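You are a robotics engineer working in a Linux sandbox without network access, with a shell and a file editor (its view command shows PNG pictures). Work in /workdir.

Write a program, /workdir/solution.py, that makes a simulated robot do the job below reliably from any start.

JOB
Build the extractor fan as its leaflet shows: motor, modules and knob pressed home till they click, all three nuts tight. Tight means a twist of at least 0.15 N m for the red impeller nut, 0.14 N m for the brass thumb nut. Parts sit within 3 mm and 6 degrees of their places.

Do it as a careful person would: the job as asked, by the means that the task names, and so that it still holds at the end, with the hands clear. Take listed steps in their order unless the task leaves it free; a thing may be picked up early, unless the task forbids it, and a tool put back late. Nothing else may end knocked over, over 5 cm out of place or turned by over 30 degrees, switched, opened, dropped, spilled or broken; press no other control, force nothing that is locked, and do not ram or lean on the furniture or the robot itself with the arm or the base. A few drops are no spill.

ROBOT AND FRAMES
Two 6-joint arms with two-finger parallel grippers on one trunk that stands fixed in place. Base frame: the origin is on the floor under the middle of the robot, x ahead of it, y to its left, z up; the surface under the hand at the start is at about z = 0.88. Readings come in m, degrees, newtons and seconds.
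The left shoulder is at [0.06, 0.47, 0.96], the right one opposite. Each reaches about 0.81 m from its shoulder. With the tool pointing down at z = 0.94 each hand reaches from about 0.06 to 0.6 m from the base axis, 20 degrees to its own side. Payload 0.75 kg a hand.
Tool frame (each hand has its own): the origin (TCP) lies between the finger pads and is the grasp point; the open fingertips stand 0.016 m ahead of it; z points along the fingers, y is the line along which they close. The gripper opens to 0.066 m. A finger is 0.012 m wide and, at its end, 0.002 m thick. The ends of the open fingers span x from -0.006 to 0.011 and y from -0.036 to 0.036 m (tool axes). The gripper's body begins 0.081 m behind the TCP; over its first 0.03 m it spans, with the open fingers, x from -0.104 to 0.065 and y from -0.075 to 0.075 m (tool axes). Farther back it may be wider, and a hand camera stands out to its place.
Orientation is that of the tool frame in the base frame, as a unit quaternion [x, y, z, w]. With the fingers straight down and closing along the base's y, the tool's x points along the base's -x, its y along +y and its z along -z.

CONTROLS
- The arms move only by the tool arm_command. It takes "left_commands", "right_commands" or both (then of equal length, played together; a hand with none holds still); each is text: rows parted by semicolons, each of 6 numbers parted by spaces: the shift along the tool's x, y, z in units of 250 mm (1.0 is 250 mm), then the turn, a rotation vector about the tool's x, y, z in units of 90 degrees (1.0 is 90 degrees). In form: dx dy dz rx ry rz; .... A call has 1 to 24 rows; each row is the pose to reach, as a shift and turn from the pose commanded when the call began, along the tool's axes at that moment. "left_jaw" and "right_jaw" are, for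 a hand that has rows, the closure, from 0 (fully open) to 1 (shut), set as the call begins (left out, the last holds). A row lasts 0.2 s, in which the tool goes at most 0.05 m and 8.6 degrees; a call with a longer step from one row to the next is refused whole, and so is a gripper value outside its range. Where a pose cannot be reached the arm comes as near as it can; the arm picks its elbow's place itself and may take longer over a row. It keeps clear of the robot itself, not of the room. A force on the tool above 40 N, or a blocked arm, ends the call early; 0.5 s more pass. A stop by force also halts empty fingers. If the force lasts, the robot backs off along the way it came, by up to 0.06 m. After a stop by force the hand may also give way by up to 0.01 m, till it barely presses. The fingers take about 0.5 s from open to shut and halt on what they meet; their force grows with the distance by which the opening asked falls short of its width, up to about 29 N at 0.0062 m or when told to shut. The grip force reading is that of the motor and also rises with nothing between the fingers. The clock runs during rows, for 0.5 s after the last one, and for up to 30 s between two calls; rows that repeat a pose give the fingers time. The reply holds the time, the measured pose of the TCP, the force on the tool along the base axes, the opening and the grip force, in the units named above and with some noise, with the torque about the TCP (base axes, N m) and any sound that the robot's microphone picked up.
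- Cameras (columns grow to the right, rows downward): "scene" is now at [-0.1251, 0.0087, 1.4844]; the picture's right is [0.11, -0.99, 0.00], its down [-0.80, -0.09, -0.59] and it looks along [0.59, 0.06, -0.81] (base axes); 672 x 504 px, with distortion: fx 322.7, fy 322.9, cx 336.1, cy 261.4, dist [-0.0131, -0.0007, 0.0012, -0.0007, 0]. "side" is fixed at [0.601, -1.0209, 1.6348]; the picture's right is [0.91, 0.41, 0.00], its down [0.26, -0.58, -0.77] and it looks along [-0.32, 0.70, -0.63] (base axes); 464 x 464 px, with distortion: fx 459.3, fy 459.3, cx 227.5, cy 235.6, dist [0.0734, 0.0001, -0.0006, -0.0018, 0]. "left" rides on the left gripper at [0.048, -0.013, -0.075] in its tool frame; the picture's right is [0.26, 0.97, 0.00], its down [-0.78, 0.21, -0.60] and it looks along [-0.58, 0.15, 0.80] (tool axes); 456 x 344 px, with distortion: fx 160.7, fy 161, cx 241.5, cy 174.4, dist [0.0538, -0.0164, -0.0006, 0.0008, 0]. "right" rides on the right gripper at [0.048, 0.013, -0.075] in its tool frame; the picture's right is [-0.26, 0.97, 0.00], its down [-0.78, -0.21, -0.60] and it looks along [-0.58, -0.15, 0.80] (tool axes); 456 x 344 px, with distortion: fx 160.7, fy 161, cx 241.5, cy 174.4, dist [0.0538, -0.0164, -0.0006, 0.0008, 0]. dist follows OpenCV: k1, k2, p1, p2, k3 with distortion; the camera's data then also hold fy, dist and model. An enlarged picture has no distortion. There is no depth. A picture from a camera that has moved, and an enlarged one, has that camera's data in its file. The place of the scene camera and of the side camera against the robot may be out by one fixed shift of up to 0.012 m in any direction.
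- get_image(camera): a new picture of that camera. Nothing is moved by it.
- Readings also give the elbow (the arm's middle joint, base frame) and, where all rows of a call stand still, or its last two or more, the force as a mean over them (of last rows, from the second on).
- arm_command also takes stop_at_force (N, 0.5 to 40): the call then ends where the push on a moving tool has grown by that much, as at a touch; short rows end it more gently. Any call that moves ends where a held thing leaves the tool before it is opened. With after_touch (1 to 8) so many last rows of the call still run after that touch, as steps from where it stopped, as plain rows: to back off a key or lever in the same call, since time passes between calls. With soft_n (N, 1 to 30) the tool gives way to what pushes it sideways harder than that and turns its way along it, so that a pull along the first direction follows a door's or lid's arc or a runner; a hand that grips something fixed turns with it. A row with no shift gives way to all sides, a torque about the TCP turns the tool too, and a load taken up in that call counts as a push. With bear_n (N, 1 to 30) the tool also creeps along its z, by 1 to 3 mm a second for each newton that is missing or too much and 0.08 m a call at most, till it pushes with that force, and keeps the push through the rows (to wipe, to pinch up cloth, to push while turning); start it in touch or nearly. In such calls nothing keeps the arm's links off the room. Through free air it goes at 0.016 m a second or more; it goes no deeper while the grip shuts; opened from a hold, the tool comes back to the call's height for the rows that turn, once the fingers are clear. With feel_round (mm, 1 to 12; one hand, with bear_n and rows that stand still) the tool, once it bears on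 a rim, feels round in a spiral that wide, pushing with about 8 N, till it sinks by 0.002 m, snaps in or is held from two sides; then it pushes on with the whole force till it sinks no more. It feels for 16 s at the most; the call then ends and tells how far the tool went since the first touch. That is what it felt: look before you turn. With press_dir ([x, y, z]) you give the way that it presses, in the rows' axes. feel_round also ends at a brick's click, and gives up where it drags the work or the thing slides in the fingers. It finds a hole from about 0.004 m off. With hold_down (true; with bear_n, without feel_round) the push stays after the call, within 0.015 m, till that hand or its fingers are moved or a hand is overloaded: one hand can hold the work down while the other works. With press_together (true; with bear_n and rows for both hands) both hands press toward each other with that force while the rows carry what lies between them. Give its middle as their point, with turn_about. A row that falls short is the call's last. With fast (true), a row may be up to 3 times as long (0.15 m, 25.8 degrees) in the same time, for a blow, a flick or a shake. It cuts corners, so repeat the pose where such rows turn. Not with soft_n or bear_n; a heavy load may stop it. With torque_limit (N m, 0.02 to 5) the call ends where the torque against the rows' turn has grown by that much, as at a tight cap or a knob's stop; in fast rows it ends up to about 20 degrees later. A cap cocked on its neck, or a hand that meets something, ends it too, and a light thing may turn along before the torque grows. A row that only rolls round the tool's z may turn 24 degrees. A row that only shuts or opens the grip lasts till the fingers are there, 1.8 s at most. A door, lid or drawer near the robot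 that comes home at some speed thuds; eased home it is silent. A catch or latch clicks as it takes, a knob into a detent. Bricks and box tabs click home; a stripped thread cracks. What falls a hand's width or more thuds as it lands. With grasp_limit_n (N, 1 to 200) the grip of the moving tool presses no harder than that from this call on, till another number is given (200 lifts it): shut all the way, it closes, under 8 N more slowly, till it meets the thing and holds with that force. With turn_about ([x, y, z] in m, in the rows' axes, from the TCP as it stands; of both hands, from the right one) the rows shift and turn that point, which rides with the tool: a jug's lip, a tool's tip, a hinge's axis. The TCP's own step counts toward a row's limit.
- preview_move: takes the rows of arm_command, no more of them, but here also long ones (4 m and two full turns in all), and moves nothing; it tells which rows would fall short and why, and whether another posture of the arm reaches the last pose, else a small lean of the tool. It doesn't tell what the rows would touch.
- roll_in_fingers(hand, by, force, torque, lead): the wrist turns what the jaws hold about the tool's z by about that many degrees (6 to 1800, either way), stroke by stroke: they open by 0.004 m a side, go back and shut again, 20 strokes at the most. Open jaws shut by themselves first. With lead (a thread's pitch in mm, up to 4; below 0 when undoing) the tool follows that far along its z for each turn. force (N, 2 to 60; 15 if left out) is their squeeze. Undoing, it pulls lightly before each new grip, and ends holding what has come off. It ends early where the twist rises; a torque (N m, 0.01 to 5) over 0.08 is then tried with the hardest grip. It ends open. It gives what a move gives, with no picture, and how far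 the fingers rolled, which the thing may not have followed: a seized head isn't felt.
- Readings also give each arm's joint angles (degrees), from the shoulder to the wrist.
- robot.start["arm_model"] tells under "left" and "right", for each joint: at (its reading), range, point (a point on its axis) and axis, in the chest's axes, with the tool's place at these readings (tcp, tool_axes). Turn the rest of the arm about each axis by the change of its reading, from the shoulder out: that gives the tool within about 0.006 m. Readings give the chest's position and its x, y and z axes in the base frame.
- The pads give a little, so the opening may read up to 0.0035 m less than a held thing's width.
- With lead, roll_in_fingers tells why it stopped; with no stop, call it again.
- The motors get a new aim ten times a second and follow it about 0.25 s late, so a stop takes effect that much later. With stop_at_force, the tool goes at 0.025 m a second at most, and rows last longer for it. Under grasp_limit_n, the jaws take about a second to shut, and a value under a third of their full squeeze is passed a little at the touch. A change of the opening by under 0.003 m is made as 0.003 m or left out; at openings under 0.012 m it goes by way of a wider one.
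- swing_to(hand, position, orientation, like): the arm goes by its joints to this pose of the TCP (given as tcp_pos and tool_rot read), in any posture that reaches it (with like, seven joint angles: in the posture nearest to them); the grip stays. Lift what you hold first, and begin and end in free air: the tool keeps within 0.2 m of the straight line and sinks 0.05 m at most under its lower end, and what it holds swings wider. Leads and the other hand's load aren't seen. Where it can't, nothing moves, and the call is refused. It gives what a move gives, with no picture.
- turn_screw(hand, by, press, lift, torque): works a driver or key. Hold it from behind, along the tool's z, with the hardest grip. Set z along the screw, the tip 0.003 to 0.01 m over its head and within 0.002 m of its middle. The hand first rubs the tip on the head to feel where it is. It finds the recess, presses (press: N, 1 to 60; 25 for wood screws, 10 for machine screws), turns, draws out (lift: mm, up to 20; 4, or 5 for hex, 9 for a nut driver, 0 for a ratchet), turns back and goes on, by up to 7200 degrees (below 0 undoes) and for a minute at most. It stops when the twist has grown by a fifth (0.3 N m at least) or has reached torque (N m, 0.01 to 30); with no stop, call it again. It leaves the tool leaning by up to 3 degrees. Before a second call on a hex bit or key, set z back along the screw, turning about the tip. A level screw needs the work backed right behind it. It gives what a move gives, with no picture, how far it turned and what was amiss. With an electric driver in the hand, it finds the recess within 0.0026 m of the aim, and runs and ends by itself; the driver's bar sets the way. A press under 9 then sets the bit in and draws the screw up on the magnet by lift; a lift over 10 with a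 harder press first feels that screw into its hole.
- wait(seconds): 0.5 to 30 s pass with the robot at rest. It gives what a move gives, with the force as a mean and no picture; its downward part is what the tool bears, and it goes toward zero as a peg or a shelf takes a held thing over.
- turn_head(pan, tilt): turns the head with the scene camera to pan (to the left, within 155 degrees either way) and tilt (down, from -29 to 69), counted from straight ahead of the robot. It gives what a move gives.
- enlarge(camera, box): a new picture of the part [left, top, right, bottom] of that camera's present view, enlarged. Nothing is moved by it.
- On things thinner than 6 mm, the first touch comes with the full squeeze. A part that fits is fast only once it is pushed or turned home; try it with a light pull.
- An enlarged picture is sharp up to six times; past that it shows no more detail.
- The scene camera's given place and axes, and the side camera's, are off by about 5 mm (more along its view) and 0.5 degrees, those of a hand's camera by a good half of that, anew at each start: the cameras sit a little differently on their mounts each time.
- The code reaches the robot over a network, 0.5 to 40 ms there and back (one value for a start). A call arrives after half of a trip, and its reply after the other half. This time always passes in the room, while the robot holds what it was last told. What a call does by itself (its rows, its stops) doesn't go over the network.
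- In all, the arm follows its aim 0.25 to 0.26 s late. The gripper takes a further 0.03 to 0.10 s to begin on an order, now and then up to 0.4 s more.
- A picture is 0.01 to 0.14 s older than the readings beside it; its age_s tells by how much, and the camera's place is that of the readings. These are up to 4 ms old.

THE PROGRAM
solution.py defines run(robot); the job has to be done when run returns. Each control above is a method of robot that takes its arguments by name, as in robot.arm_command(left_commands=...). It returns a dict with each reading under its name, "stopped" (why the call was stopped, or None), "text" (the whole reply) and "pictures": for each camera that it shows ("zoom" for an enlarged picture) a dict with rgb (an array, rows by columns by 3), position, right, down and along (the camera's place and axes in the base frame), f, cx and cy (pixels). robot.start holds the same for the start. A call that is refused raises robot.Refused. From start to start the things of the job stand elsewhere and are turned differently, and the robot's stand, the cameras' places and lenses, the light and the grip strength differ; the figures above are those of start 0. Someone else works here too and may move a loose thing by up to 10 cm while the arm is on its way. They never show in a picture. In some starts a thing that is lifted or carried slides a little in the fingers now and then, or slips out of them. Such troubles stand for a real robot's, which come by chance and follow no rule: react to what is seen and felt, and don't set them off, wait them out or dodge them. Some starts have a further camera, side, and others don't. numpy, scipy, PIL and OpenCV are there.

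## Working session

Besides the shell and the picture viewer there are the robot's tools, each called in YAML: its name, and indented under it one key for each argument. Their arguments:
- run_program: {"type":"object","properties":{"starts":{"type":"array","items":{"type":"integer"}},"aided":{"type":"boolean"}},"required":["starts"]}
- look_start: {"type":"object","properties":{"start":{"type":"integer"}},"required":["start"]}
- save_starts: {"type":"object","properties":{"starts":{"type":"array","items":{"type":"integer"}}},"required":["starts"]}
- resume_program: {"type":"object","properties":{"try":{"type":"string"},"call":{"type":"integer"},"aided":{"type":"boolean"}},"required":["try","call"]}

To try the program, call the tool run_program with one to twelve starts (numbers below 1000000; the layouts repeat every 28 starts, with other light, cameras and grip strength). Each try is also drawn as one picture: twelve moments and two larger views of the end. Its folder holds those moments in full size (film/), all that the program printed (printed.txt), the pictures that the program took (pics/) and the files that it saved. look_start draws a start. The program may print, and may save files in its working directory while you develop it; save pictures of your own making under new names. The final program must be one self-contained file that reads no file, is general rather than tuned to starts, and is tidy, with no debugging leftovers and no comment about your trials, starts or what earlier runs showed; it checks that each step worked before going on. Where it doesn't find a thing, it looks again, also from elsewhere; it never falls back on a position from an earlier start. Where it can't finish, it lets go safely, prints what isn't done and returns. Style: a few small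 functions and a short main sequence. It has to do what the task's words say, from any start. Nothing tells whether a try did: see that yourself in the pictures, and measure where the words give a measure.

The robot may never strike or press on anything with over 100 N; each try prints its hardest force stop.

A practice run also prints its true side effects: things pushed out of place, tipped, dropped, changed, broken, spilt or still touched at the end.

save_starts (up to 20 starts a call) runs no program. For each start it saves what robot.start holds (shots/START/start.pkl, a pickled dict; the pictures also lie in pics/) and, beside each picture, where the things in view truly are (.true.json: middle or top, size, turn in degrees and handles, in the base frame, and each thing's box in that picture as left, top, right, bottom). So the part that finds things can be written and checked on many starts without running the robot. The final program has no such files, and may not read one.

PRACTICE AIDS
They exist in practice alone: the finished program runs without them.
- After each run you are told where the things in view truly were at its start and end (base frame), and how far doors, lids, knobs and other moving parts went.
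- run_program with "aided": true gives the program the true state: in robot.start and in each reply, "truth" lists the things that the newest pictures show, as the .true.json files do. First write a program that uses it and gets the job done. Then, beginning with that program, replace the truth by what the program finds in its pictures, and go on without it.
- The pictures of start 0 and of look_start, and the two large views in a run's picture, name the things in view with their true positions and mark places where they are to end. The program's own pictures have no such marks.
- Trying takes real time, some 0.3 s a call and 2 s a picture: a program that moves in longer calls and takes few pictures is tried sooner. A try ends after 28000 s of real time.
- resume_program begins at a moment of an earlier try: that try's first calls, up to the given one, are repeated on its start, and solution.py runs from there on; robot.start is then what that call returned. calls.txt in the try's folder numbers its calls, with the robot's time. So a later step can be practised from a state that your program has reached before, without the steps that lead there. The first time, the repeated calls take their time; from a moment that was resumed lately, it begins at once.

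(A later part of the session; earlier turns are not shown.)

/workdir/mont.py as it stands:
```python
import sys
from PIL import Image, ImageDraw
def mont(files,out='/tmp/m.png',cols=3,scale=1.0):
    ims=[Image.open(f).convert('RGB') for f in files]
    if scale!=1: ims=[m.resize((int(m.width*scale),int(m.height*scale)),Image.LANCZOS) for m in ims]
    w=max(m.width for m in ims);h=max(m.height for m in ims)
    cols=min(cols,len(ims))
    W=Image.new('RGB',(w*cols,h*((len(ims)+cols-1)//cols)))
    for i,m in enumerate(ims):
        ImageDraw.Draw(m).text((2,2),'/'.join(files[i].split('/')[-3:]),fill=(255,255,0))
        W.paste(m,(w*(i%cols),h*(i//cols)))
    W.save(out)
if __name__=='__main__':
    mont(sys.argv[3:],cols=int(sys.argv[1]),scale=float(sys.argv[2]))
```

View /tmp/m.png

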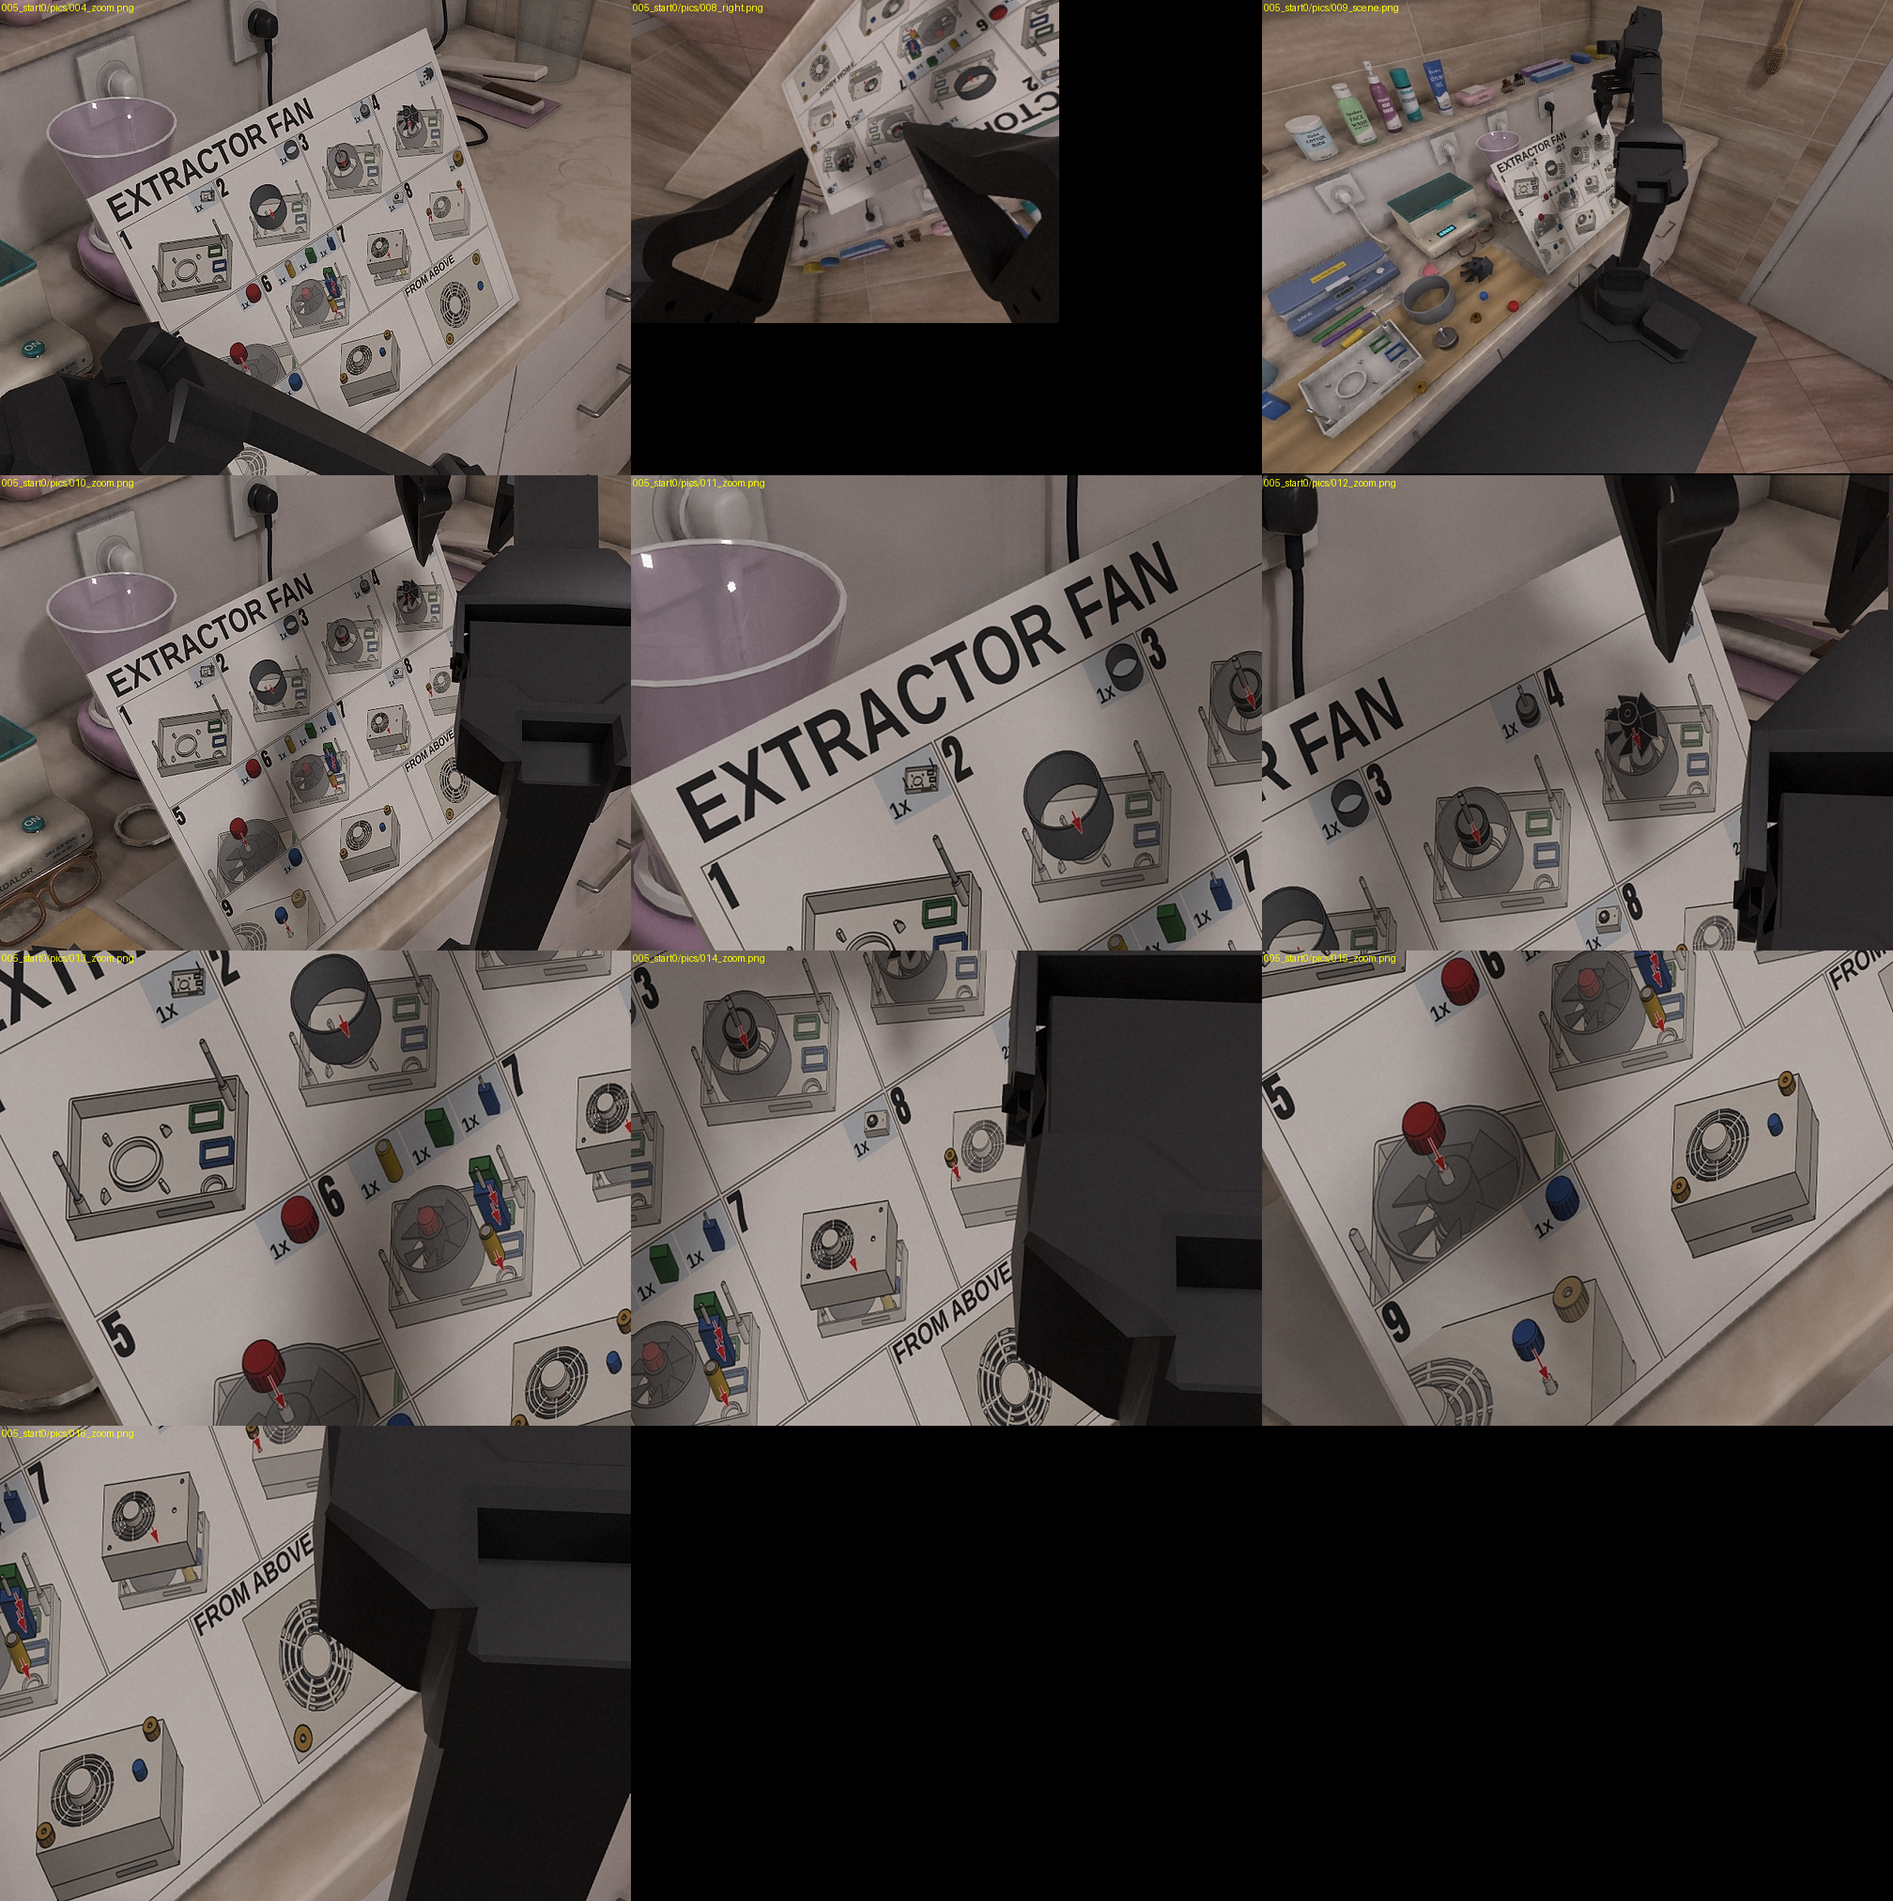

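```bash
cd /workdir
cat > solution.py <<'E'
import numpy as np, os, time, sys
from scipy.spatial.transform import Rotation as R
def move(robot,r,hand,p,rot):
    p0=np.array(r[hand+'_tcp_pos']);R0=R.from_quat(r[hand+'_tool_rot'])
    d=R0.inv().apply(np.array(p)-p0); w=(R0.inv()*rot).as_rotvec(degrees=True)
    n=int(max(np.linalg.norm(d)/.04,np.linalg.norm(w)/8))+1
    rows=';'.join(' '.join('%.5f'%v for v in [*(d*k/n/.25),*(w*k/n/90)]) for k in range(1,n+1))
    r=robot.arm_command(**{hand+'_commands':rows})
    return r
D=R.from_quat([0,1,0,0])
def run(robot):
    t0=time.time()
    print(os.getcwd(),os.listdir('.'),os.path.exists('/workdir/mont.py'))
    r=robot.start
    r=move(robot,r,'left',[0.2,0.6,1.2],D)
    r=move(robot,r,'right',[0.2,-0.4,1.25],D)
    print(r.keys(),time.time()-t0)
    c=robot.get_image(camera='scene');p=c['pictures']['scene']
    print(time.time()-t0)
    for t in c['truth']:
        if 'tooth' in t['name'] or 'board' in t['name'] or 'size' not in t or 'retainer' in t['name']: continue
        v=np.array(t['centre'])-p['position'];u=v@p['right']/(v@p['along'])*p['f']+p['cx'];w=v@p['down']/(v@p['along'])*p['f']+p['cy']
        h=max(max(t['size'])*300,28)
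        z=robot.enlarge(camera='scene',box=[int(u-h),int(w-h*.75),int(u+h),int(w+h*.75)])
        print(t['name'],z['pictures']['zoom']['f'],z['pictures']['zoom']['rgb'].shape,round(time.time()-t0,1))
    print(z['truth'][:2])
E
```

```text
(no output)
```

run_program:
  starts: [0]
  aided: true

```text
start 0: the program crashed; ended at 6 s after 16 calls; force stops 0; side effects: none; picture: runs/006_start0/film.png
truly, at the start (base frame, m): fan housing middle [0.332, 0.02, 0.934], turned -90.0 degrees; grey duct ring middle [0.377, -0.155, 0.913], turned -90.0 degrees; black impeller middle [0.384, -0.284, 0.903], turned -90.0 degrees; fan cover middle [0.388, 0.356, 0.922], turned -144.0 degrees; fan motor middle [0.27, -0.125, 0.92], turned -90.0 degrees; red impeller nut middle [0.227, -0.271, 0.897], turned 6.0 degrees; blue timer module middle [0.387, 0.155, 0.931], turned -90.0 degrees; green humidity module middle [0.223, 0.236, 0.898], turned 152.0 degrees; yellow capacitor middle [0.425, 0.004, 0.899], turned 10.0 degrees; brass thumb nut middle [0.268, -0.197, 0.895], turned -107.0 degrees; brass thumb nut middle [0.224, -0.036, 0.895], turned 62.0 degrees; blue timer knob middle [0.303, -0.245, 0.896], turned -35.0 degrees; fan parts board middle [0.332, 0.01, 0.884], turned -90.0 degrees; tooth mug middle [0.494, 0.165, 0.928], turned 0.0 degrees; toothbrush middle [0.471, -0.035, 0.888], turned -92.0 degrees; toothbrush middle [0.504, -0.025, 0.888], turned -88.0 degrees
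truly, at the end (base frame, m): fan housing middle [0.332, 0.02, 0.934], turned -90.0 degrees; grey duct ring middle [0.377, -0.155, 0.913], turned -90.0 degrees; black impeller middle [0.384, -0.284, 0.903], turned -90.0 degrees; fan cover middle [0.388, 0.356, 0.922], turned -144.0 degrees; fan motor middle [0.27, -0.125, 0.92], turned -90.0 degrees; red impeller nut middle [0.227, -0.271, 0.897], turned 6.0 degrees; blue timer module middle [0.387, 0.155, 0.931], turned -90.0 degrees; green humidity module middle [0.223, 0.236, 0.898], turned 152.0 degrees; yellow capacitor middle [0.425, 0.004, 0.899], turned 10.0 degrees; brass thumb nut middle [0.268, -0.197, 0.895], turned -107.0 degrees; brass thumb nut middle [0.224, -0.036, 0.895], turned 62.0 degrees; blue timer knob middle [0.303, -0.245, 0.896], turned -35.0 degrees; fan leaflet middle [0.334, -0.605, 1.013], turned -90.0 degrees; spectacles middle [0.479, -0.345, 0.901], turned -90.0 degrees; face cloth middle [0.454, 0.568, 0.853], its own corners [[0.365, 0.455, 0.853], [0.561, 0.477, 0.854], [0.54, 0.674, 0.853], [0.344, 0.652, 0.853]], 100% lying open; ultrasonic cleaner start button middle [0.536, -0.39, 0.927], slid to -0.0 (shut 0.0, open 0.003)
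truly, parts that move: ultrasonic cleaner start button slides from 0 (shut) to 3 (open) mm: -0 at the start, -0 to -0 on the way, -0 at the end
/workdir/runs/006_start0 ['.link', 'solution.py', 'printed.txt', 'pics'] True
dict_keys(['stopped', 'text', 'clock', 'left_tcp_pos', 'left_tool_rot', 'left_wrist_force', 'left_moment', 'left_finger_gap', 'left_gripper_force', 'left_joint angles', 'left_elbow', 'right_tcp_pos', 'right_tool_rot', 'right_wrist_force', 'right_moment', 'right_finger_gap', 'right_gripper_force', 'right_joint angles', 'right_elbow', 'right hand out of reach, approached as far as the arm can', "right joints allow a turn about the tool's z of", 'chest position', 'chest axes', 'head pan, tilt', 'truth', 'pictures']) 7.1392762660980225
8.666199684143066
fan housing 2003.8 (506, 672, 3) 9.5
grey duct ring 3477.6 (506, 672, 3) 10.3
black impeller 3825.4 (506, 672, 3) 11.1
fan cover 1992.7 (506, 672, 3) 11.9
fan motor 3860.5 (506, 672, 3) 12.7
red impeller nut 3825.4 (506, 672, 3) 13.5
blue timer module 3866.4 (506, 672, 3) 14.4
green humidity module 3860.5 (506, 672, 3) 15.2
yellow capacitor 3866.4 (506, 672, 3) 15.9
brass thumb nut 3842.9 (506, 672, 3) 16.7
brass thumb nut 3866.4 (506, 672, 3) 17.4
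blue timer knob 3837.0 (506, 672, 3) 18.2
Traceback (most recent call last):
  File "solution.py", line 24, in run
    z=robot.enlarge(camera='scene',box=[int(u-h),int(w-h*.75),int(u+h),int(w+h*.75)])
Refused: 809 is not a number from 0 to 672
```

```bash
cd /workdir; python3 mont.py 3 1 runs/006_start0/pics/*zoom.png
```

```text
(no output)
```

View /tmp/m.png

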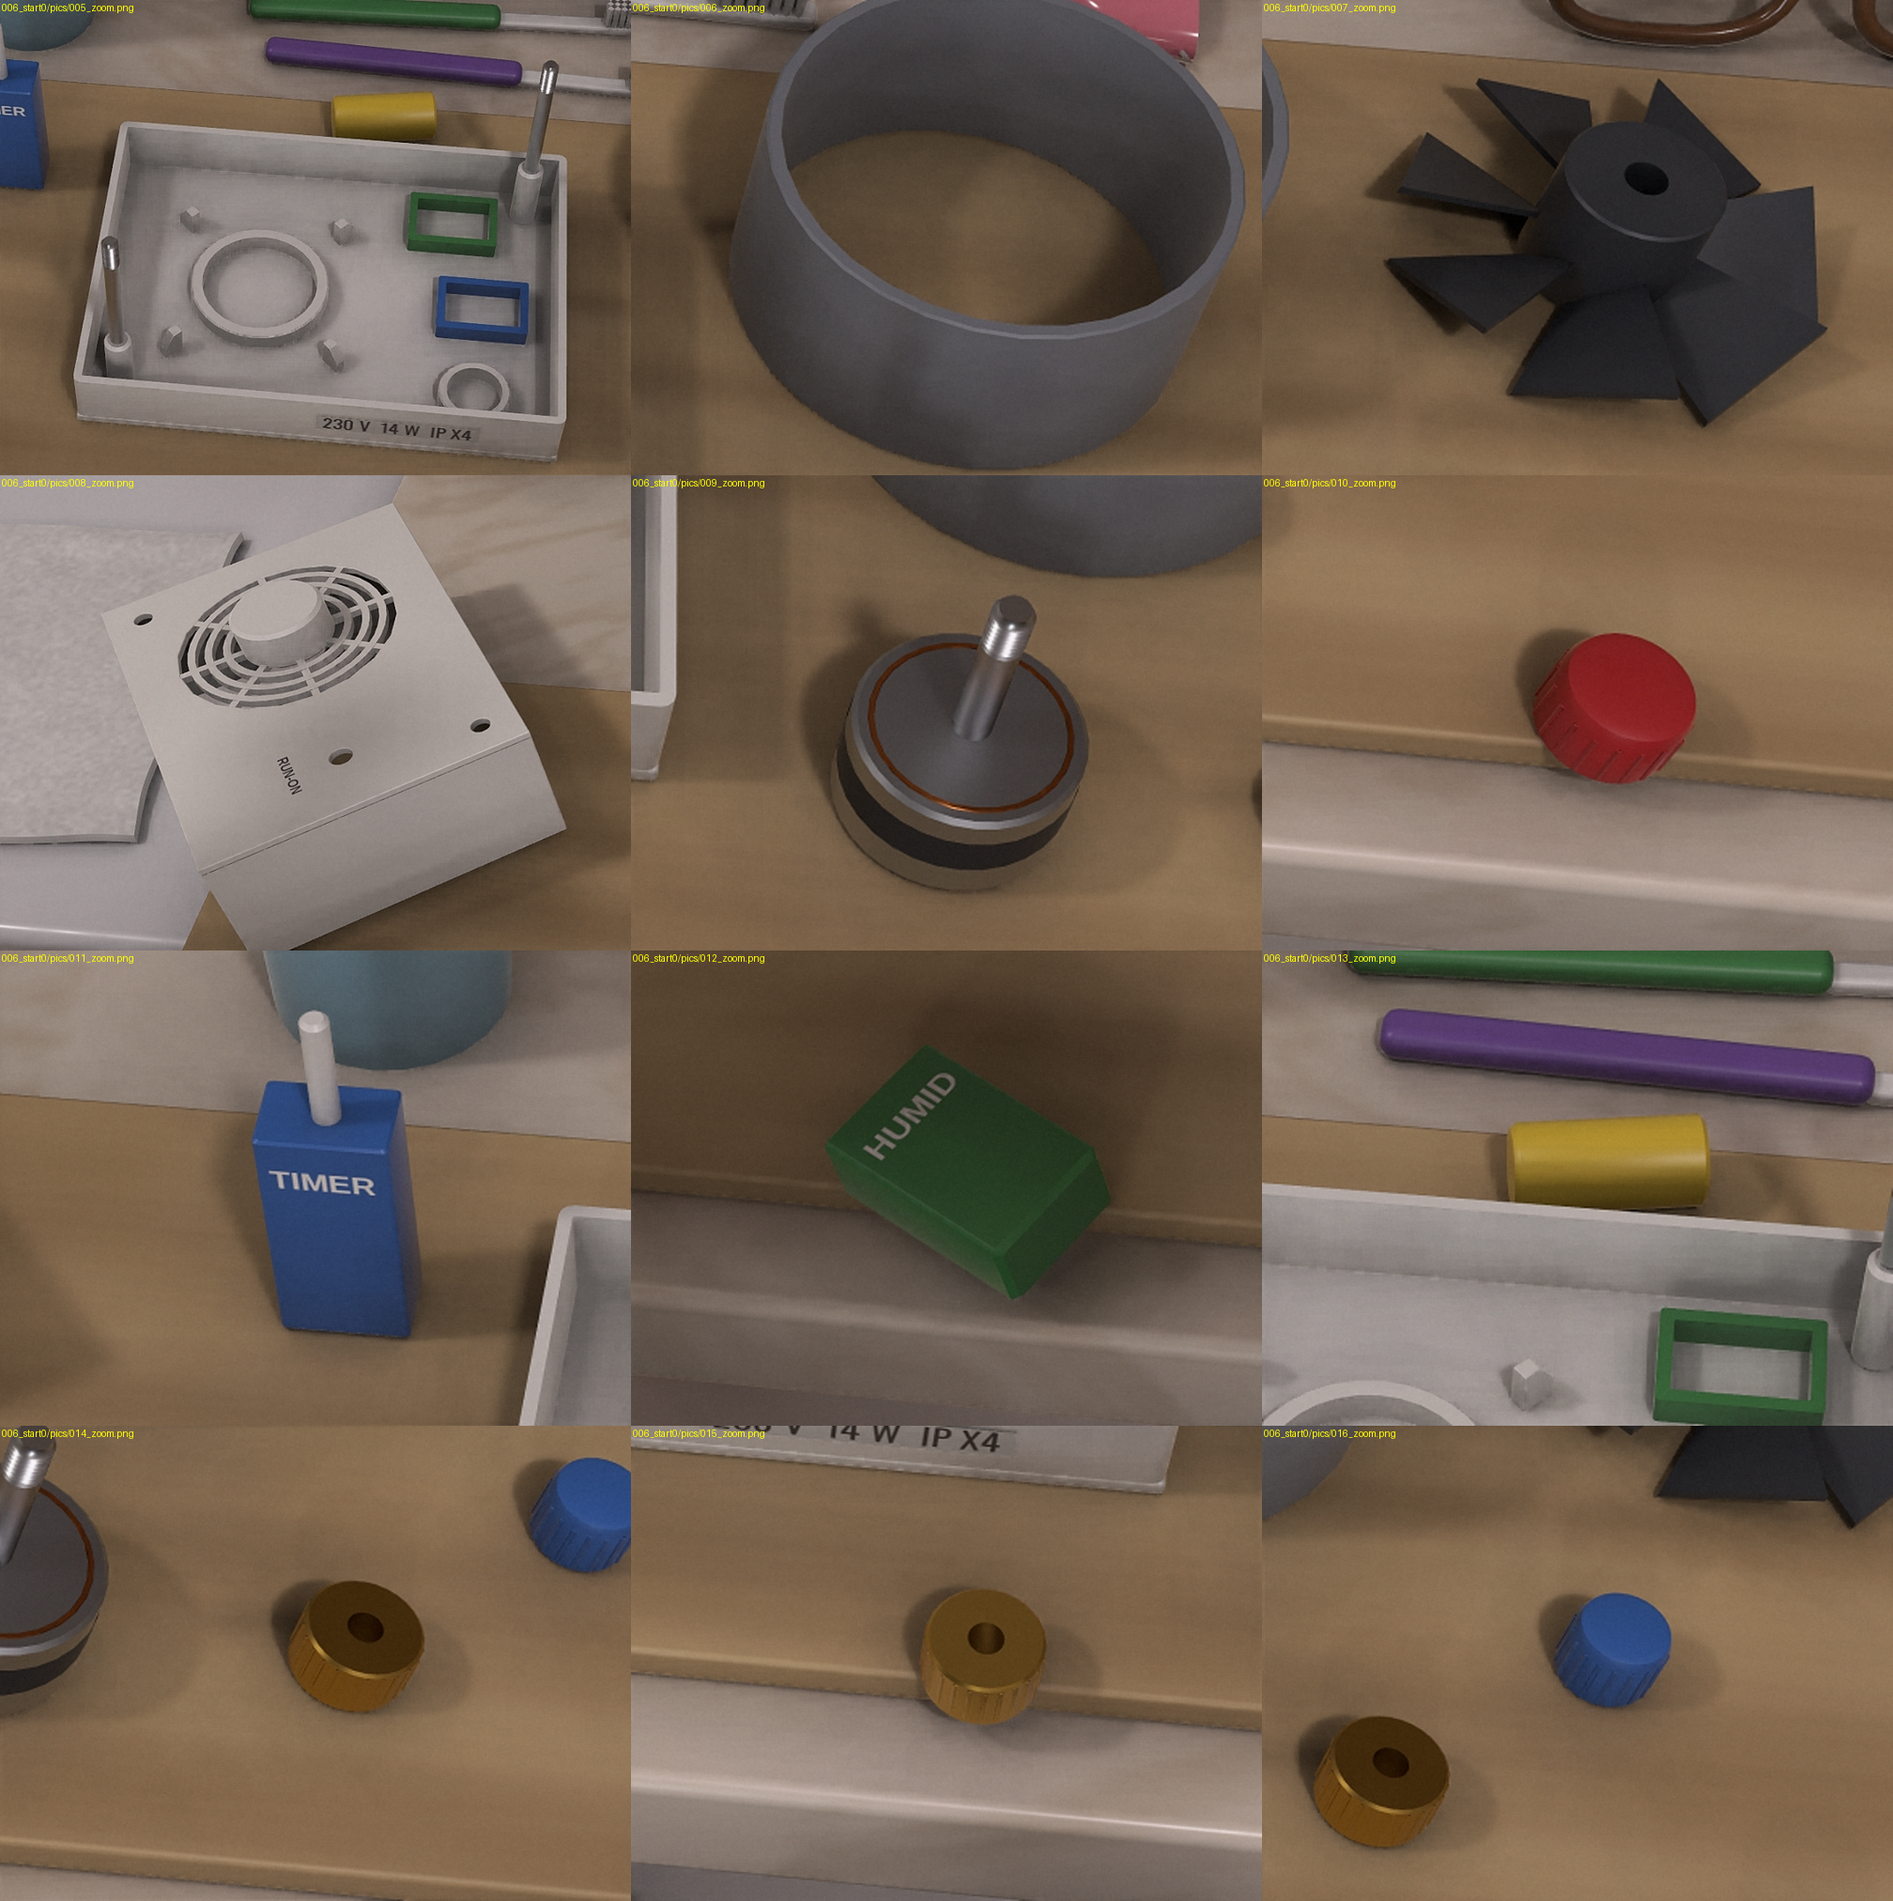

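```bash
mkdir -p /workdir/dev; cd /workdir; cat > dev/rec.py <<'E'
"""Development recorder: logs each call and reply (no pixels) to log.pkl."""
import pickle, time, sys, os, json, glob
import numpy as np
class Rec:
    def __init__(s, robot):
        s._r=robot; s.start=robot.start; s.Refused=robot.Refused; s.n=0; s._f=open('log.pkl','wb'); s._t0=time.time()
        s._dump('start',{},robot.start)
    def _dump(s,name,kw,r):
        q={k:v for k,v in r.items() if k!='pictures'}
        q['pictures']={c:{k:v for k,v in p.items() if k!='rgb'} for c,p in r.get('pictures',{}).items()}
        pickle.dump((s.n,name,kw,q,time.time()-s._t0),s._f); s._f.flush()
    def __getattr__(s,name):
        def call(**kw):
            s.n+=1
            try: r=getattr(s._r,name)(**kw)
            except s.Refused as e:
                s._dump(name,kw,{'refused':str(e)}); raise
            s._dump(name,kw,r); return r
        return call
def load(run):
    d=glob.glob(f'/workdir/runs/{run:03d}_*')[0] if isinstance(run,int) else run
    out=[]
    with open(d+'/log.pkl','rb') as f:
        while True:
            try: out.append(pickle.load(f))
            except EOFError: break
    return d,out
def picture(path):
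    from PIL import Image
    p=json.load(open(path[:-4]+'.json'))
    p={k:(np.array(v) if isinstance(v,list) else v) for k,v in p.items()}
    p['rgb']=np.array(Image.open(path).convert('RGB'))
    return p
E
cat > dev/b0.py <<'E'
import numpy as np
from scipy.spatial.transform import Rotation as Rot
def pose(R=np.eye(3),p=(0,0,0)):
    T=np.eye(4);T[:3,:3]=R;T[:3,3]=p;return T
def rot(v): return Rot.from_rotvec(v,degrees=True).as_matrix()
inv=np.linalg.inv
DOWN=np.diag([-1.,1,-1])
def tool(yaw,tilt=0,az=None):
    az=yaw if az is None else az
    a=np.radians(az)
    return rot(tilt*np.array([np.sin(a),-np.cos(a),0]))@rot([0,0,yaw])@DOWN
def read(r,h): return pose(Rot.from_quat(r[h+'_tool_rot']).as_matrix(),r[h+'_tcp_pos'])
class Arm:
    def __init__(s,robot,h):
        s.robot=robot;s.h=h;s.r=robot.start;s.C=read(s.r,h)
    @property
    def M(s): return read(s.r,s.h)
    def rows(s,Ts,jaw=None,**kw):
        rows=[]
        for T in Ts:
            D=inv(s.C)@T
            rows.append(' '.join('%.6f'%v for v in [*(D[:3,3]/.25),*(Rot.from_matrix(D[:3,:3]).as_rotvec(degrees=True)/90)]))
        kw[s.h+'_commands']=';'.join(rows)
        if jaw is not None: kw[s.h+'_jaw']=jaw
        s.r=s.robot.arm_command(**kw); s.C=Ts[-1]; return s.r
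    def line(s,T,step=.035,ang=7,hold=0):
        w=Rot.from_matrix(T[:3,:3]@s.C[:3,:3].T).as_rotvec(degrees=True);d=T[:3,3]-s.C[:3,3]
        n=int(max(np.linalg.norm(d)/step,np.linalg.norm(w)/ang))+1
        return [pose(rot(w*k/n)@s.C[:3,:3],s.C[:3,3]+d*k/n) for k in range(1,n+1)]+[T]*hold
    def move(s,T,jaw=None,step=.035,ang=7,hold=0,**kw):
        Ts=s.line(T,step,ang,hold)
        for i in range(0,len(Ts),24): s.rows(Ts[i:i+24],jaw,**kw)
        return s.r
    def err(s):
        M=s.M
        return np.round((M[:3,3]-s.C[:3,3])*1000,1),np.round(Rot.from_matrix(M[:3,:3]@s.C[:3,:3].T).as_rotvec(degrees=True),1)
E
cat > solution.py <<'E'
import sys; sys.path.insert(0,'/workdir/dev')
from rec import Rec
from b0 import *
def run(robot):
    robot=Rec(robot)
    L,R=Arm(robot,'left'),Arm(robot,'right')
    H=[t for t in robot.start['truth'] if t['name']=='fan housing'][0]['centre']
    L.move(pose(tool(-20),[0.25,0.45,1.15]))
    for A,sg in((R,-1),(L,1)):
        S=np.array([.06,.47*sg]);d=np.array(H[:2])-S;az=np.degrees(np.arctan2(d[1],d[0]));u=d/np.linalg.norm(d)
        for back,z,tilt,dy in[(.04,1.06,0,0),(.02,1.01,0,0),(.02,1.01,0,45),(.02,1.01,0,-45),(.04,1.01,0,-90),(.04,1.01,0,90),(.02,1.01,0,0),(.0,1.01,15,0),(.02,1.02,30,0),(.06,1.02,45,0),(.1,1.02,0,0),(.1,1.02,-20,0),(.02,1.01,0,0)]:
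            p=np.array(H[:2])-u*back
            r=A.move(pose(tool(az+dy,tilt,az),[*p,z]))
            print(A.h,back,z,tilt,dy,*A.err(),r[A.h+'_wrist_force'],[k for k in r if 'reach' in k])
            robot.get_image(camera=A.h)
            if dy==0 and tilt==0 and z==1.06:
                robot.enlarge(camera=A.h,box=[100,0,380,210])
        T=A.C.copy()
        for k,dx in enumerate([1,2,3,4,5,6,5,4,3,2,1,0,-1,-2,-3,-4]):
            T2=T.copy();T2[0,3]+=dx*.002
            r=A.move(T2);print('  x',dx*2,np.round((A.M[:3,3]-T[:3,3])*1000,1),A.err()[1],r[A.h+'_wrist_force'])
        for j in(.5,1,0):
            A.move(T,jaw=j,hold=3);robot.get_image(camera=A.h);print(j,A.r[A.h+'_finger_gap'],A.r[A.h+'_gripper_force'])
        if A is R:
            A.move(pose(tool(20),[0.25,-0.35,1.2]))
E
```

```text
(no output)
```

run_program:
  starts: [0,5]
  aided: true

```text
start 0: the program ran to its end; ended at 82 s after 102 calls; force stops 0; side effects: none; picture: runs/007_start0/film.png
truly, at the start (base frame, m): fan housing middle [0.332, 0.02, 0.934], turned -90.0 degrees; grey duct ring middle [0.377, -0.155, 0.913], turned -90.0 degrees; black impeller middle [0.384, -0.284, 0.903], turned -90.0 degrees; fan cover middle [0.388, 0.356, 0.922], turned -144.0 degrees; fan motor middle [0.27, -0.125, 0.92], turned -90.0 degrees; red impeller nut middle [0.227, -0.271, 0.897], turned 6.0 degrees; blue timer module middle [0.387, 0.155, 0.931], turned -90.0 degrees; green humidity module middle [0.223, 0.236, 0.898], turned 152.0 degrees; yellow capacitor middle [0.425, 0.004, 0.899], turned 10.0 degrees; brass thumb nut middle [0.268, -0.197, 0.895], turned -107.0 degrees; brass thumb nut middle [0.224, -0.036, 0.895], turned 62.0 degrees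; blue timer knob middle [0.303, -0.245, 0.896], turned -35.0 degrees; fan parts board middle [0.332, 0.01, 0.884], turned -90.0 degrees; tooth mug middle [0.494, 0.165, 0.928], turned 0.0 degrees; toothbrush middle [0.471, -0.035, 0.888], turned -92.0 degrees; toothbrush middle [0.504, -0.025, 0.888], turned -88.0 degrees
truly, at the end (base frame, m): fan housing middle [0.332, 0.02, 0.934], turned -90.0 degrees; grey duct ring middle [0.377, -0.155, 0.913], turned -90.0 degrees; black impeller middle [0.384, -0.284, 0.903], turned -90.0 degrees; fan cover middle [0.388, 0.356, 0.922], turned -144.0 degrees; fan motor middle [0.27, -0.125, 0.92], turned -90.0 degrees; red impeller nut middle [0.227, -0.271, 0.897], turned 6.0 degrees; blue timer module middle [0.387, 0.155, 0.931], turned -90.0 degrees; green humidity module middle [0.223, 0.236, 0.898], turned 152.0 degrees; yellow capacitor middle [0.425, 0.004, 0.899], turned 10.0 degrees; brass thumb nut middle [0.268, -0.197, 0.895], turned -107.0 degrees; brass thumb nut middle [0.224, -0.036, 0.895], turned 62.0 degrees; blue timer knob middle [0.303, -0.245, 0.896], turned -35.0 degrees; fan parts board middle [0.332, 0.01, 0.884], turned -90.0 degrees; toothbrush middle [0.471, -0.035, 0.888], turned -92.0 degrees; toothbrush middle [0.504, -0.025, 0.888], turned -88.0 degrees; dental retainer middle [0.489, -0.2, 0.885], turned 0.0 degrees
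truly, parts that move: ultraviolet steriliser start button slides from 0 (shut) to 3 (open) mm: -0 at the start, -0 to -0 on the way, -0 at the end
30.7] [  19.7   39.8 -170.3] [-5.1, -5.2, -5.8]
  x -6 [-25.7 -65.6 -28.4] [  20.    40.  -170.2] [-4.5, -7.0, -6.6]
  x -8 [-23.3 -65.3 -25.7] [  20.    40.4 -170.2] [-5.9, -8.7, -4.2]
0.5 0.033 0.0
1 0.0 22.9
0 0.0658 0.1
left 0.04 1.06 0 0 [-0.6  3.8  0.7] [0.1 0.1 0.5] [-11.5, 21.9, -11.3] []
left 0.02 1.01 0 0 [1.5 1.  7.2] [-0.5 -0.4  0.3] [3.8, -4.6, 7.9] []
left 0.02 1.01 0 45 [1.6 0.7 2.8] [-0.1 -0.2 -0.3] [-5.7, 9.9, -2.6] []
left 0.02 1.01 0 -45 [1.8 1.2 3.1] [ 0.1 -0.3  0.8] [1.3, 1.5, 3.5] []
left 0.04 1.01 0 -90 [  2.6  -1.4 -12.6] [1.3 0.7 0.5] [13.3, -23.5, 5.6] []
left 0.04 1.01 0 90 [-29.7 -17.   -8.4] [  -1.2    1.9 -106.2] [-5.6, 3.1, -1.1] []
left 0.02 1.01 0 0 [-51.   -3.1 -15. ] [  -0.5    2.6 -103.3] [9.9, -18.2, 5.6] []
left 0.0 1.01 15 0 [-83.3  10.1  -5.3] [-1.000e-01  1.500e+00 -1.039e+02] [-9.4, 14.4, -4.5] []
left 0.02 1.02 30 0 [-54.4  -1.8  -5.5] [-1.000e-01  1.500e+00 -1.038e+02] [-14.8, 19.9, -7.4] []
left 0.06 1.02 45 0 [  4.9 -24.4  -6.4] [  -0.2    1.3 -103.6] [-21.1, 19.1, -6.8] []
left 0.1 1.02 0 0 [ 67.  -49.  -21.9] [  -1.2    3.4 -103.6] [18.1, -23.9, 6.2] []
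left 0.1 1.02 -20 0 [ 65.7 -49.2 -21.2] [  -0.9    3.4 -103.6] [12.6, -24.4, 5.3] []
left 0.02 1.01 0 0 [-49.1  -3.8 -19.5] [ 1.000e-01  2.800e+00 -1.039e+02] [11.0, -21.5, 3.3] []
  x 2 [-50.7  -3.5 -19.2] [-1.000e-01  3.300e+00 -1.035e+02] [0.7, 0.6, -6.3]
  x 4 [-51.3  -4.2 -17. ] [  -0.2    3.1 -103.5] [-4.0, 11.2, -7.8]
  x 6 [-51.5  -5.6 -13.3] [  -0.2    2.8 -103.4] [-6.3, 17.4, -9.4]
  x 8 [-51.5  -5.8 -12.1] [  -0.3    2.7 -103.2] [-7.2, 22.0, -10.4]
  x 10 [-50.4  -5.9 -10.1] [ 1.000e-01  2.500e+00 -1.031e+02] [-9.7, 28.1, -12.3]
  x 12 [-49.9  -6.3 -10.3] [   0.2    2.6 -102.8] [-9.1, 30.2, -12.6]
  x 10 [-49.8  -6.4 -10.3] [   0.2    2.6 -102.7] [-2.7, 13.8, -5.5]
  x 8 [-49.6  -6.7 -10.6] [   0.2    2.5 -102.7] [8.0, -8.0, 5.4]
  x 6 [-49.3  -7.4 -11.7] [   0.     2.4 -102.9] [11.0, -16.0, 7.3]
  x 4 [-50.2  -6.8 -14.3] [  -0.2    2.7 -103.1] [12.7, -19.5, 8.1]
  x 2 [-51.2  -5.3 -16.2] [-1.000e-01  3.000e+00 -1.032e+02] [12.3, -20.8, 8.1]
  x 0 [-51.7  -4.  -17.3] [-1.000e-01  3.000e+00 -1.034e+02] [11.6, -22.5, 6.9]
  x -2 [-52.2  -3.2 -18.6] [-1.000e-01  3.300e+00 -1.037e+02] [10.3, -23.0, 5.6]
  x -4 [-52.6  -1.5 -19.7] [-1.00e-01  3.40e+00 -1.04e+02] [10.0, -24.5, 5.4]
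  x -6 [-52.1   0.5 -19.4] [  -0.2    3.4 -104. ] [10.6, -24.2, 5.0]
  x -8 [-51.8   2.3 -18.6] [  -0.2    3.4 -104. ] [11.0, -22.9, 4.9]
0.5 0.033 0.0
1 0.0 22.6
0 0.0657 0.0

start 5: the program ran to its end; ended at 87 s after 102 calls; force stops 1, the hardest at 40 N; side effects: none; picture: runs/007_start5/film.png
truly, at the start (base frame, m): fan housing middle [0.332, 0.02, 0.934], turned -90.0 degrees; grey duct ring middle [0.377, -0.155, 0.913], turned -90.0 degrees; black impeller middle [0.384, -0.284, 0.903], turned -90.0 degrees; fan cover middle [0.342, 0.351, 0.922], turned 31.0 degrees; fan motor middle [0.255, -0.277, 0.911], turned -84.0 degrees; red impeller nut middle [0.269, -0.118, 0.897], turned -54.0 degrees; blue timer module middle [0.387, 0.155, 0.931], turned -90.0 degrees; green humidity module middle [0.464, 0.106, 0.894], turned -65.0 degrees; yellow capacitor middle [0.243, -0.006, 0.899], turned 99.0 degrees; brass thumb nut middle [0.229, -0.211, 0.895], turned -125.0 degrees; brass thumb nut middle [0.457, -0.246, 0.886], turned -9.0 degrees; blue timer knob middle [0.226, -0.337, 0.896], turned 170.0 degrees; fan parts board middle [0.332, 0.01, 0.884], turned -90.0 degrees; toothbrush middle [0.471, -0.035, 0.888], turned -92.0 degrees; toothbrush middle [0.504, -0.025, 0.888], turned -88.0 degrees; tooth mug middle [0.494, 0.165, 0.928], turned 0.0 degrees
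truly, at the end (base frame, m): fan housing middle [0.332, 0.02, 0.934], turned -90.0 degrees; grey duct ring middle [0.377, -0.155, 0.913], turned -90.0 degrees; black impeller middle [0.384, -0.284, 0.903], turned -90.0 degrees; fan cover middle [0.342, 0.351, 0.922], turned 31.0 degrees; fan motor middle [0.255, -0.277, 0.911], turned -84.0 degrees; red impeller nut middle [0.269, -0.118, 0.897], turned -54.0 degrees; blue timer module middle [0.387, 0.155, 0.931], turned -90.0 degrees; green humidity module middle [0.464, 0.106, 0.894], turned -65.0 degrees; yellow capacitor middle [0.243, -0.006, 0.899], turned 99.0 degrees; brass thumb nut middle [0.229, -0.211, 0.895], turned -125.0 degrees; brass thumb nut middle [0.457, -0.246, 0.886], turned -9.0 degrees; blue timer knob middle [0.226, -0.337, 0.896], turned 170.0 degrees; fan parts board middle [0.332, 0.01, 0.884], turned -90.0 degrees; toothbrush middle [0.471, -0.035, 0.888], turned -92.0 degrees; toothbrush middle [0.504, -0.025, 0.888], turned -88.0 degrees; tooth mug middle [0.494, 0.165, 0.928], turned 0.0 degrees
truly, parts that move: ultraviolet steriliser start button slides from 0 (shut) to 3 (open) mm: -0 at the start, -0 to -0 on the way, -0 at the end
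[-33.9 -67.5 -36.9] [  19.5   38.9 -170.8] [-2.2, -1.5, -6.2]
  x 2 [-32.5 -67.  -35.4] [  19.4   39.  -170.7] [-2.8, -2.6, -6.1]
  x 0 [-30.4 -66.7 -33.1] [  19.6   39.4 -170.7] [-3.3, -3.4, -5.6]
  x -2 [-28.2 -66.5 -30.7] [  19.8   39.7 -170.4] [-4.9, -5.3, -5.4]
  x -4 [-26.4 -67.4 -30. ] [  19.8   39.7 -170.4] [-4.7, -5.0, -5.4]
  x -6 [-24.5 -67.2 -28. ] [  20.1   39.9 -170.4] [-5.1, -6.9, -4.1]
  x -8 [-22.5 -67.2 -26. ] [  20.    40.  -170.4] [-5.4, -7.4, -3.8]
0.5 0.0329 0.1
1 0.0 25.6
0 0.0659 0.1
left 0.04 1.06 0 0 [-1.6  1.8  1.2] [-0.1 -0.1  0.5] [-11.3, 20.2, -11.1] []
left 0.02 1.01 0 0 [-0.7 -0.6  6.6] [-0.2 -0.4  0.3] [2.7, -3.7, 6.8] []
left 0.02 1.01 0 45 [-0.5 -1.  -1. ] [ 0.2 -0.1 -0.4] [0.9, -0.7, 1.8] []
left 0.02 1.01 0 -45 [15.8  7.1 -0.8] [-0.1 -0.8  7.8] [11.2, -2.4, 2.5] []
left 0.04 1.01 0 -90 [29.7 -7.3 -6.8] [-0.  -0.9 46.3] [4.2, -4.3, 2.3] []
left 0.04 1.01 0 90 [29.3 -7.4 -4.8] [ 0.1 -0.8 45.6] [-9.3, 14.3, -5.3] []
left 0.02 1.01 0 0 [36.   5.  -0.2] [-0.7 -0.7 46. ] [-16.3, 22.0, -8.8] []
left 0.0 1.01 15 0 [ 48.6  16.4 -17.2] [ 1.4 -0.3 45.6] [15.4, -23.1, 5.5] []
left 0.02 1.02 30 0 [ 38.1   2.8 -15.1] [ 0.9 -0.4 46. ] [10.4, -19.2, 3.4] []
left 0.06 1.02 45 0 [ 20.9 -22.3 -13.4] [ 1.  -0.6 46.1] [4.6, -16.4, 0.7] []
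left 0.1 1.02 0 0 [ -1.2 -45.3  -1.7] [-0.9 -1.4 45.4] [-9.5, 17.6, -7.3] []
left 0.1 1.02 -20 0 [ -0.4 -45.4  -2.2] [-0.8 -1.4 45.8] [-14.4, 20.8, -8.7] []
left 0.02 1.01 0 0 [32.1  5.2  0.1] [-0.1 -0.4 45.5] [-14.1, 19.9, -8.3] []
  x 2 [34.7  5.5  0. ] [-0.2 -0.7 45.5] [-10.8, 14.2, -4.2]
  x 4 [36.9  6.3  0. ] [-0.4 -0.7 45.4] [-6.4, 6.7, -0.6]
  x 6 [39.1  7.2 -0.1] [-0.6 -0.8 45.4] [3.2, -5.9, 5.7]
  x 8 [40.9  8.6 -1.8] [-0.4 -0.7 45.4] [6.4, -9.8, 7.6]
  x 10 [42.5 10.2 -2.4] [-0.3 -0.6 45.4] [7.1, -12.0, 8.5]
  x 12 [44.3 11.8 -3.3] [-0.2 -0.6 45.5] [5.3, -8.4, 5.8]
  x 10 [44.3 11.8 -3.3] [-0.2 -0.6 45.5] [5.8, -7.8, 5.5]
  x 8 [44.  11.6 -3.3] [-0.2 -0.6 45.4] [-9.4, 14.6, -6.2]
  x 6 [42.5 10.5 -3. ] [-0.2 -0.7 45.4] [-13.6, 19.8, -10.1]
  x 4 [41.1  9.2 -1.2] [-0.4 -0.7 45.4] [-12.5, 18.9, -7.8]
  x 2 [39.6  6.7 -0.5] [-0.7 -0.7 45.4] [-15.8, 22.8, -10.3]
  x 0 [38.1  5.7 -0.5] [-0.7 -0.7 45.4] [-9.3, 14.8, -6.4]
  x -2 [36.1  3.6  0.2] [-0.7 -0.7 45.4] [-15.4, 23.3, -10.0]
  x -4 [34.6  2.5  0.6] [-0.7 -0.7 45.4] [-15.7, 23.4, -9.0]
  x -6 [34.   1.1  0.3] [-0.7 -0.7 45.5] [-14.4, 23.4, -9.7]
  x -8 [32.3  0.2 -0.1] [-0.6 -0.8 45.4] [-14.0, 23.1, -10.7]
0.5 0.0329 0.2
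1 0.0 26.3
0 0.0659 0.1
```

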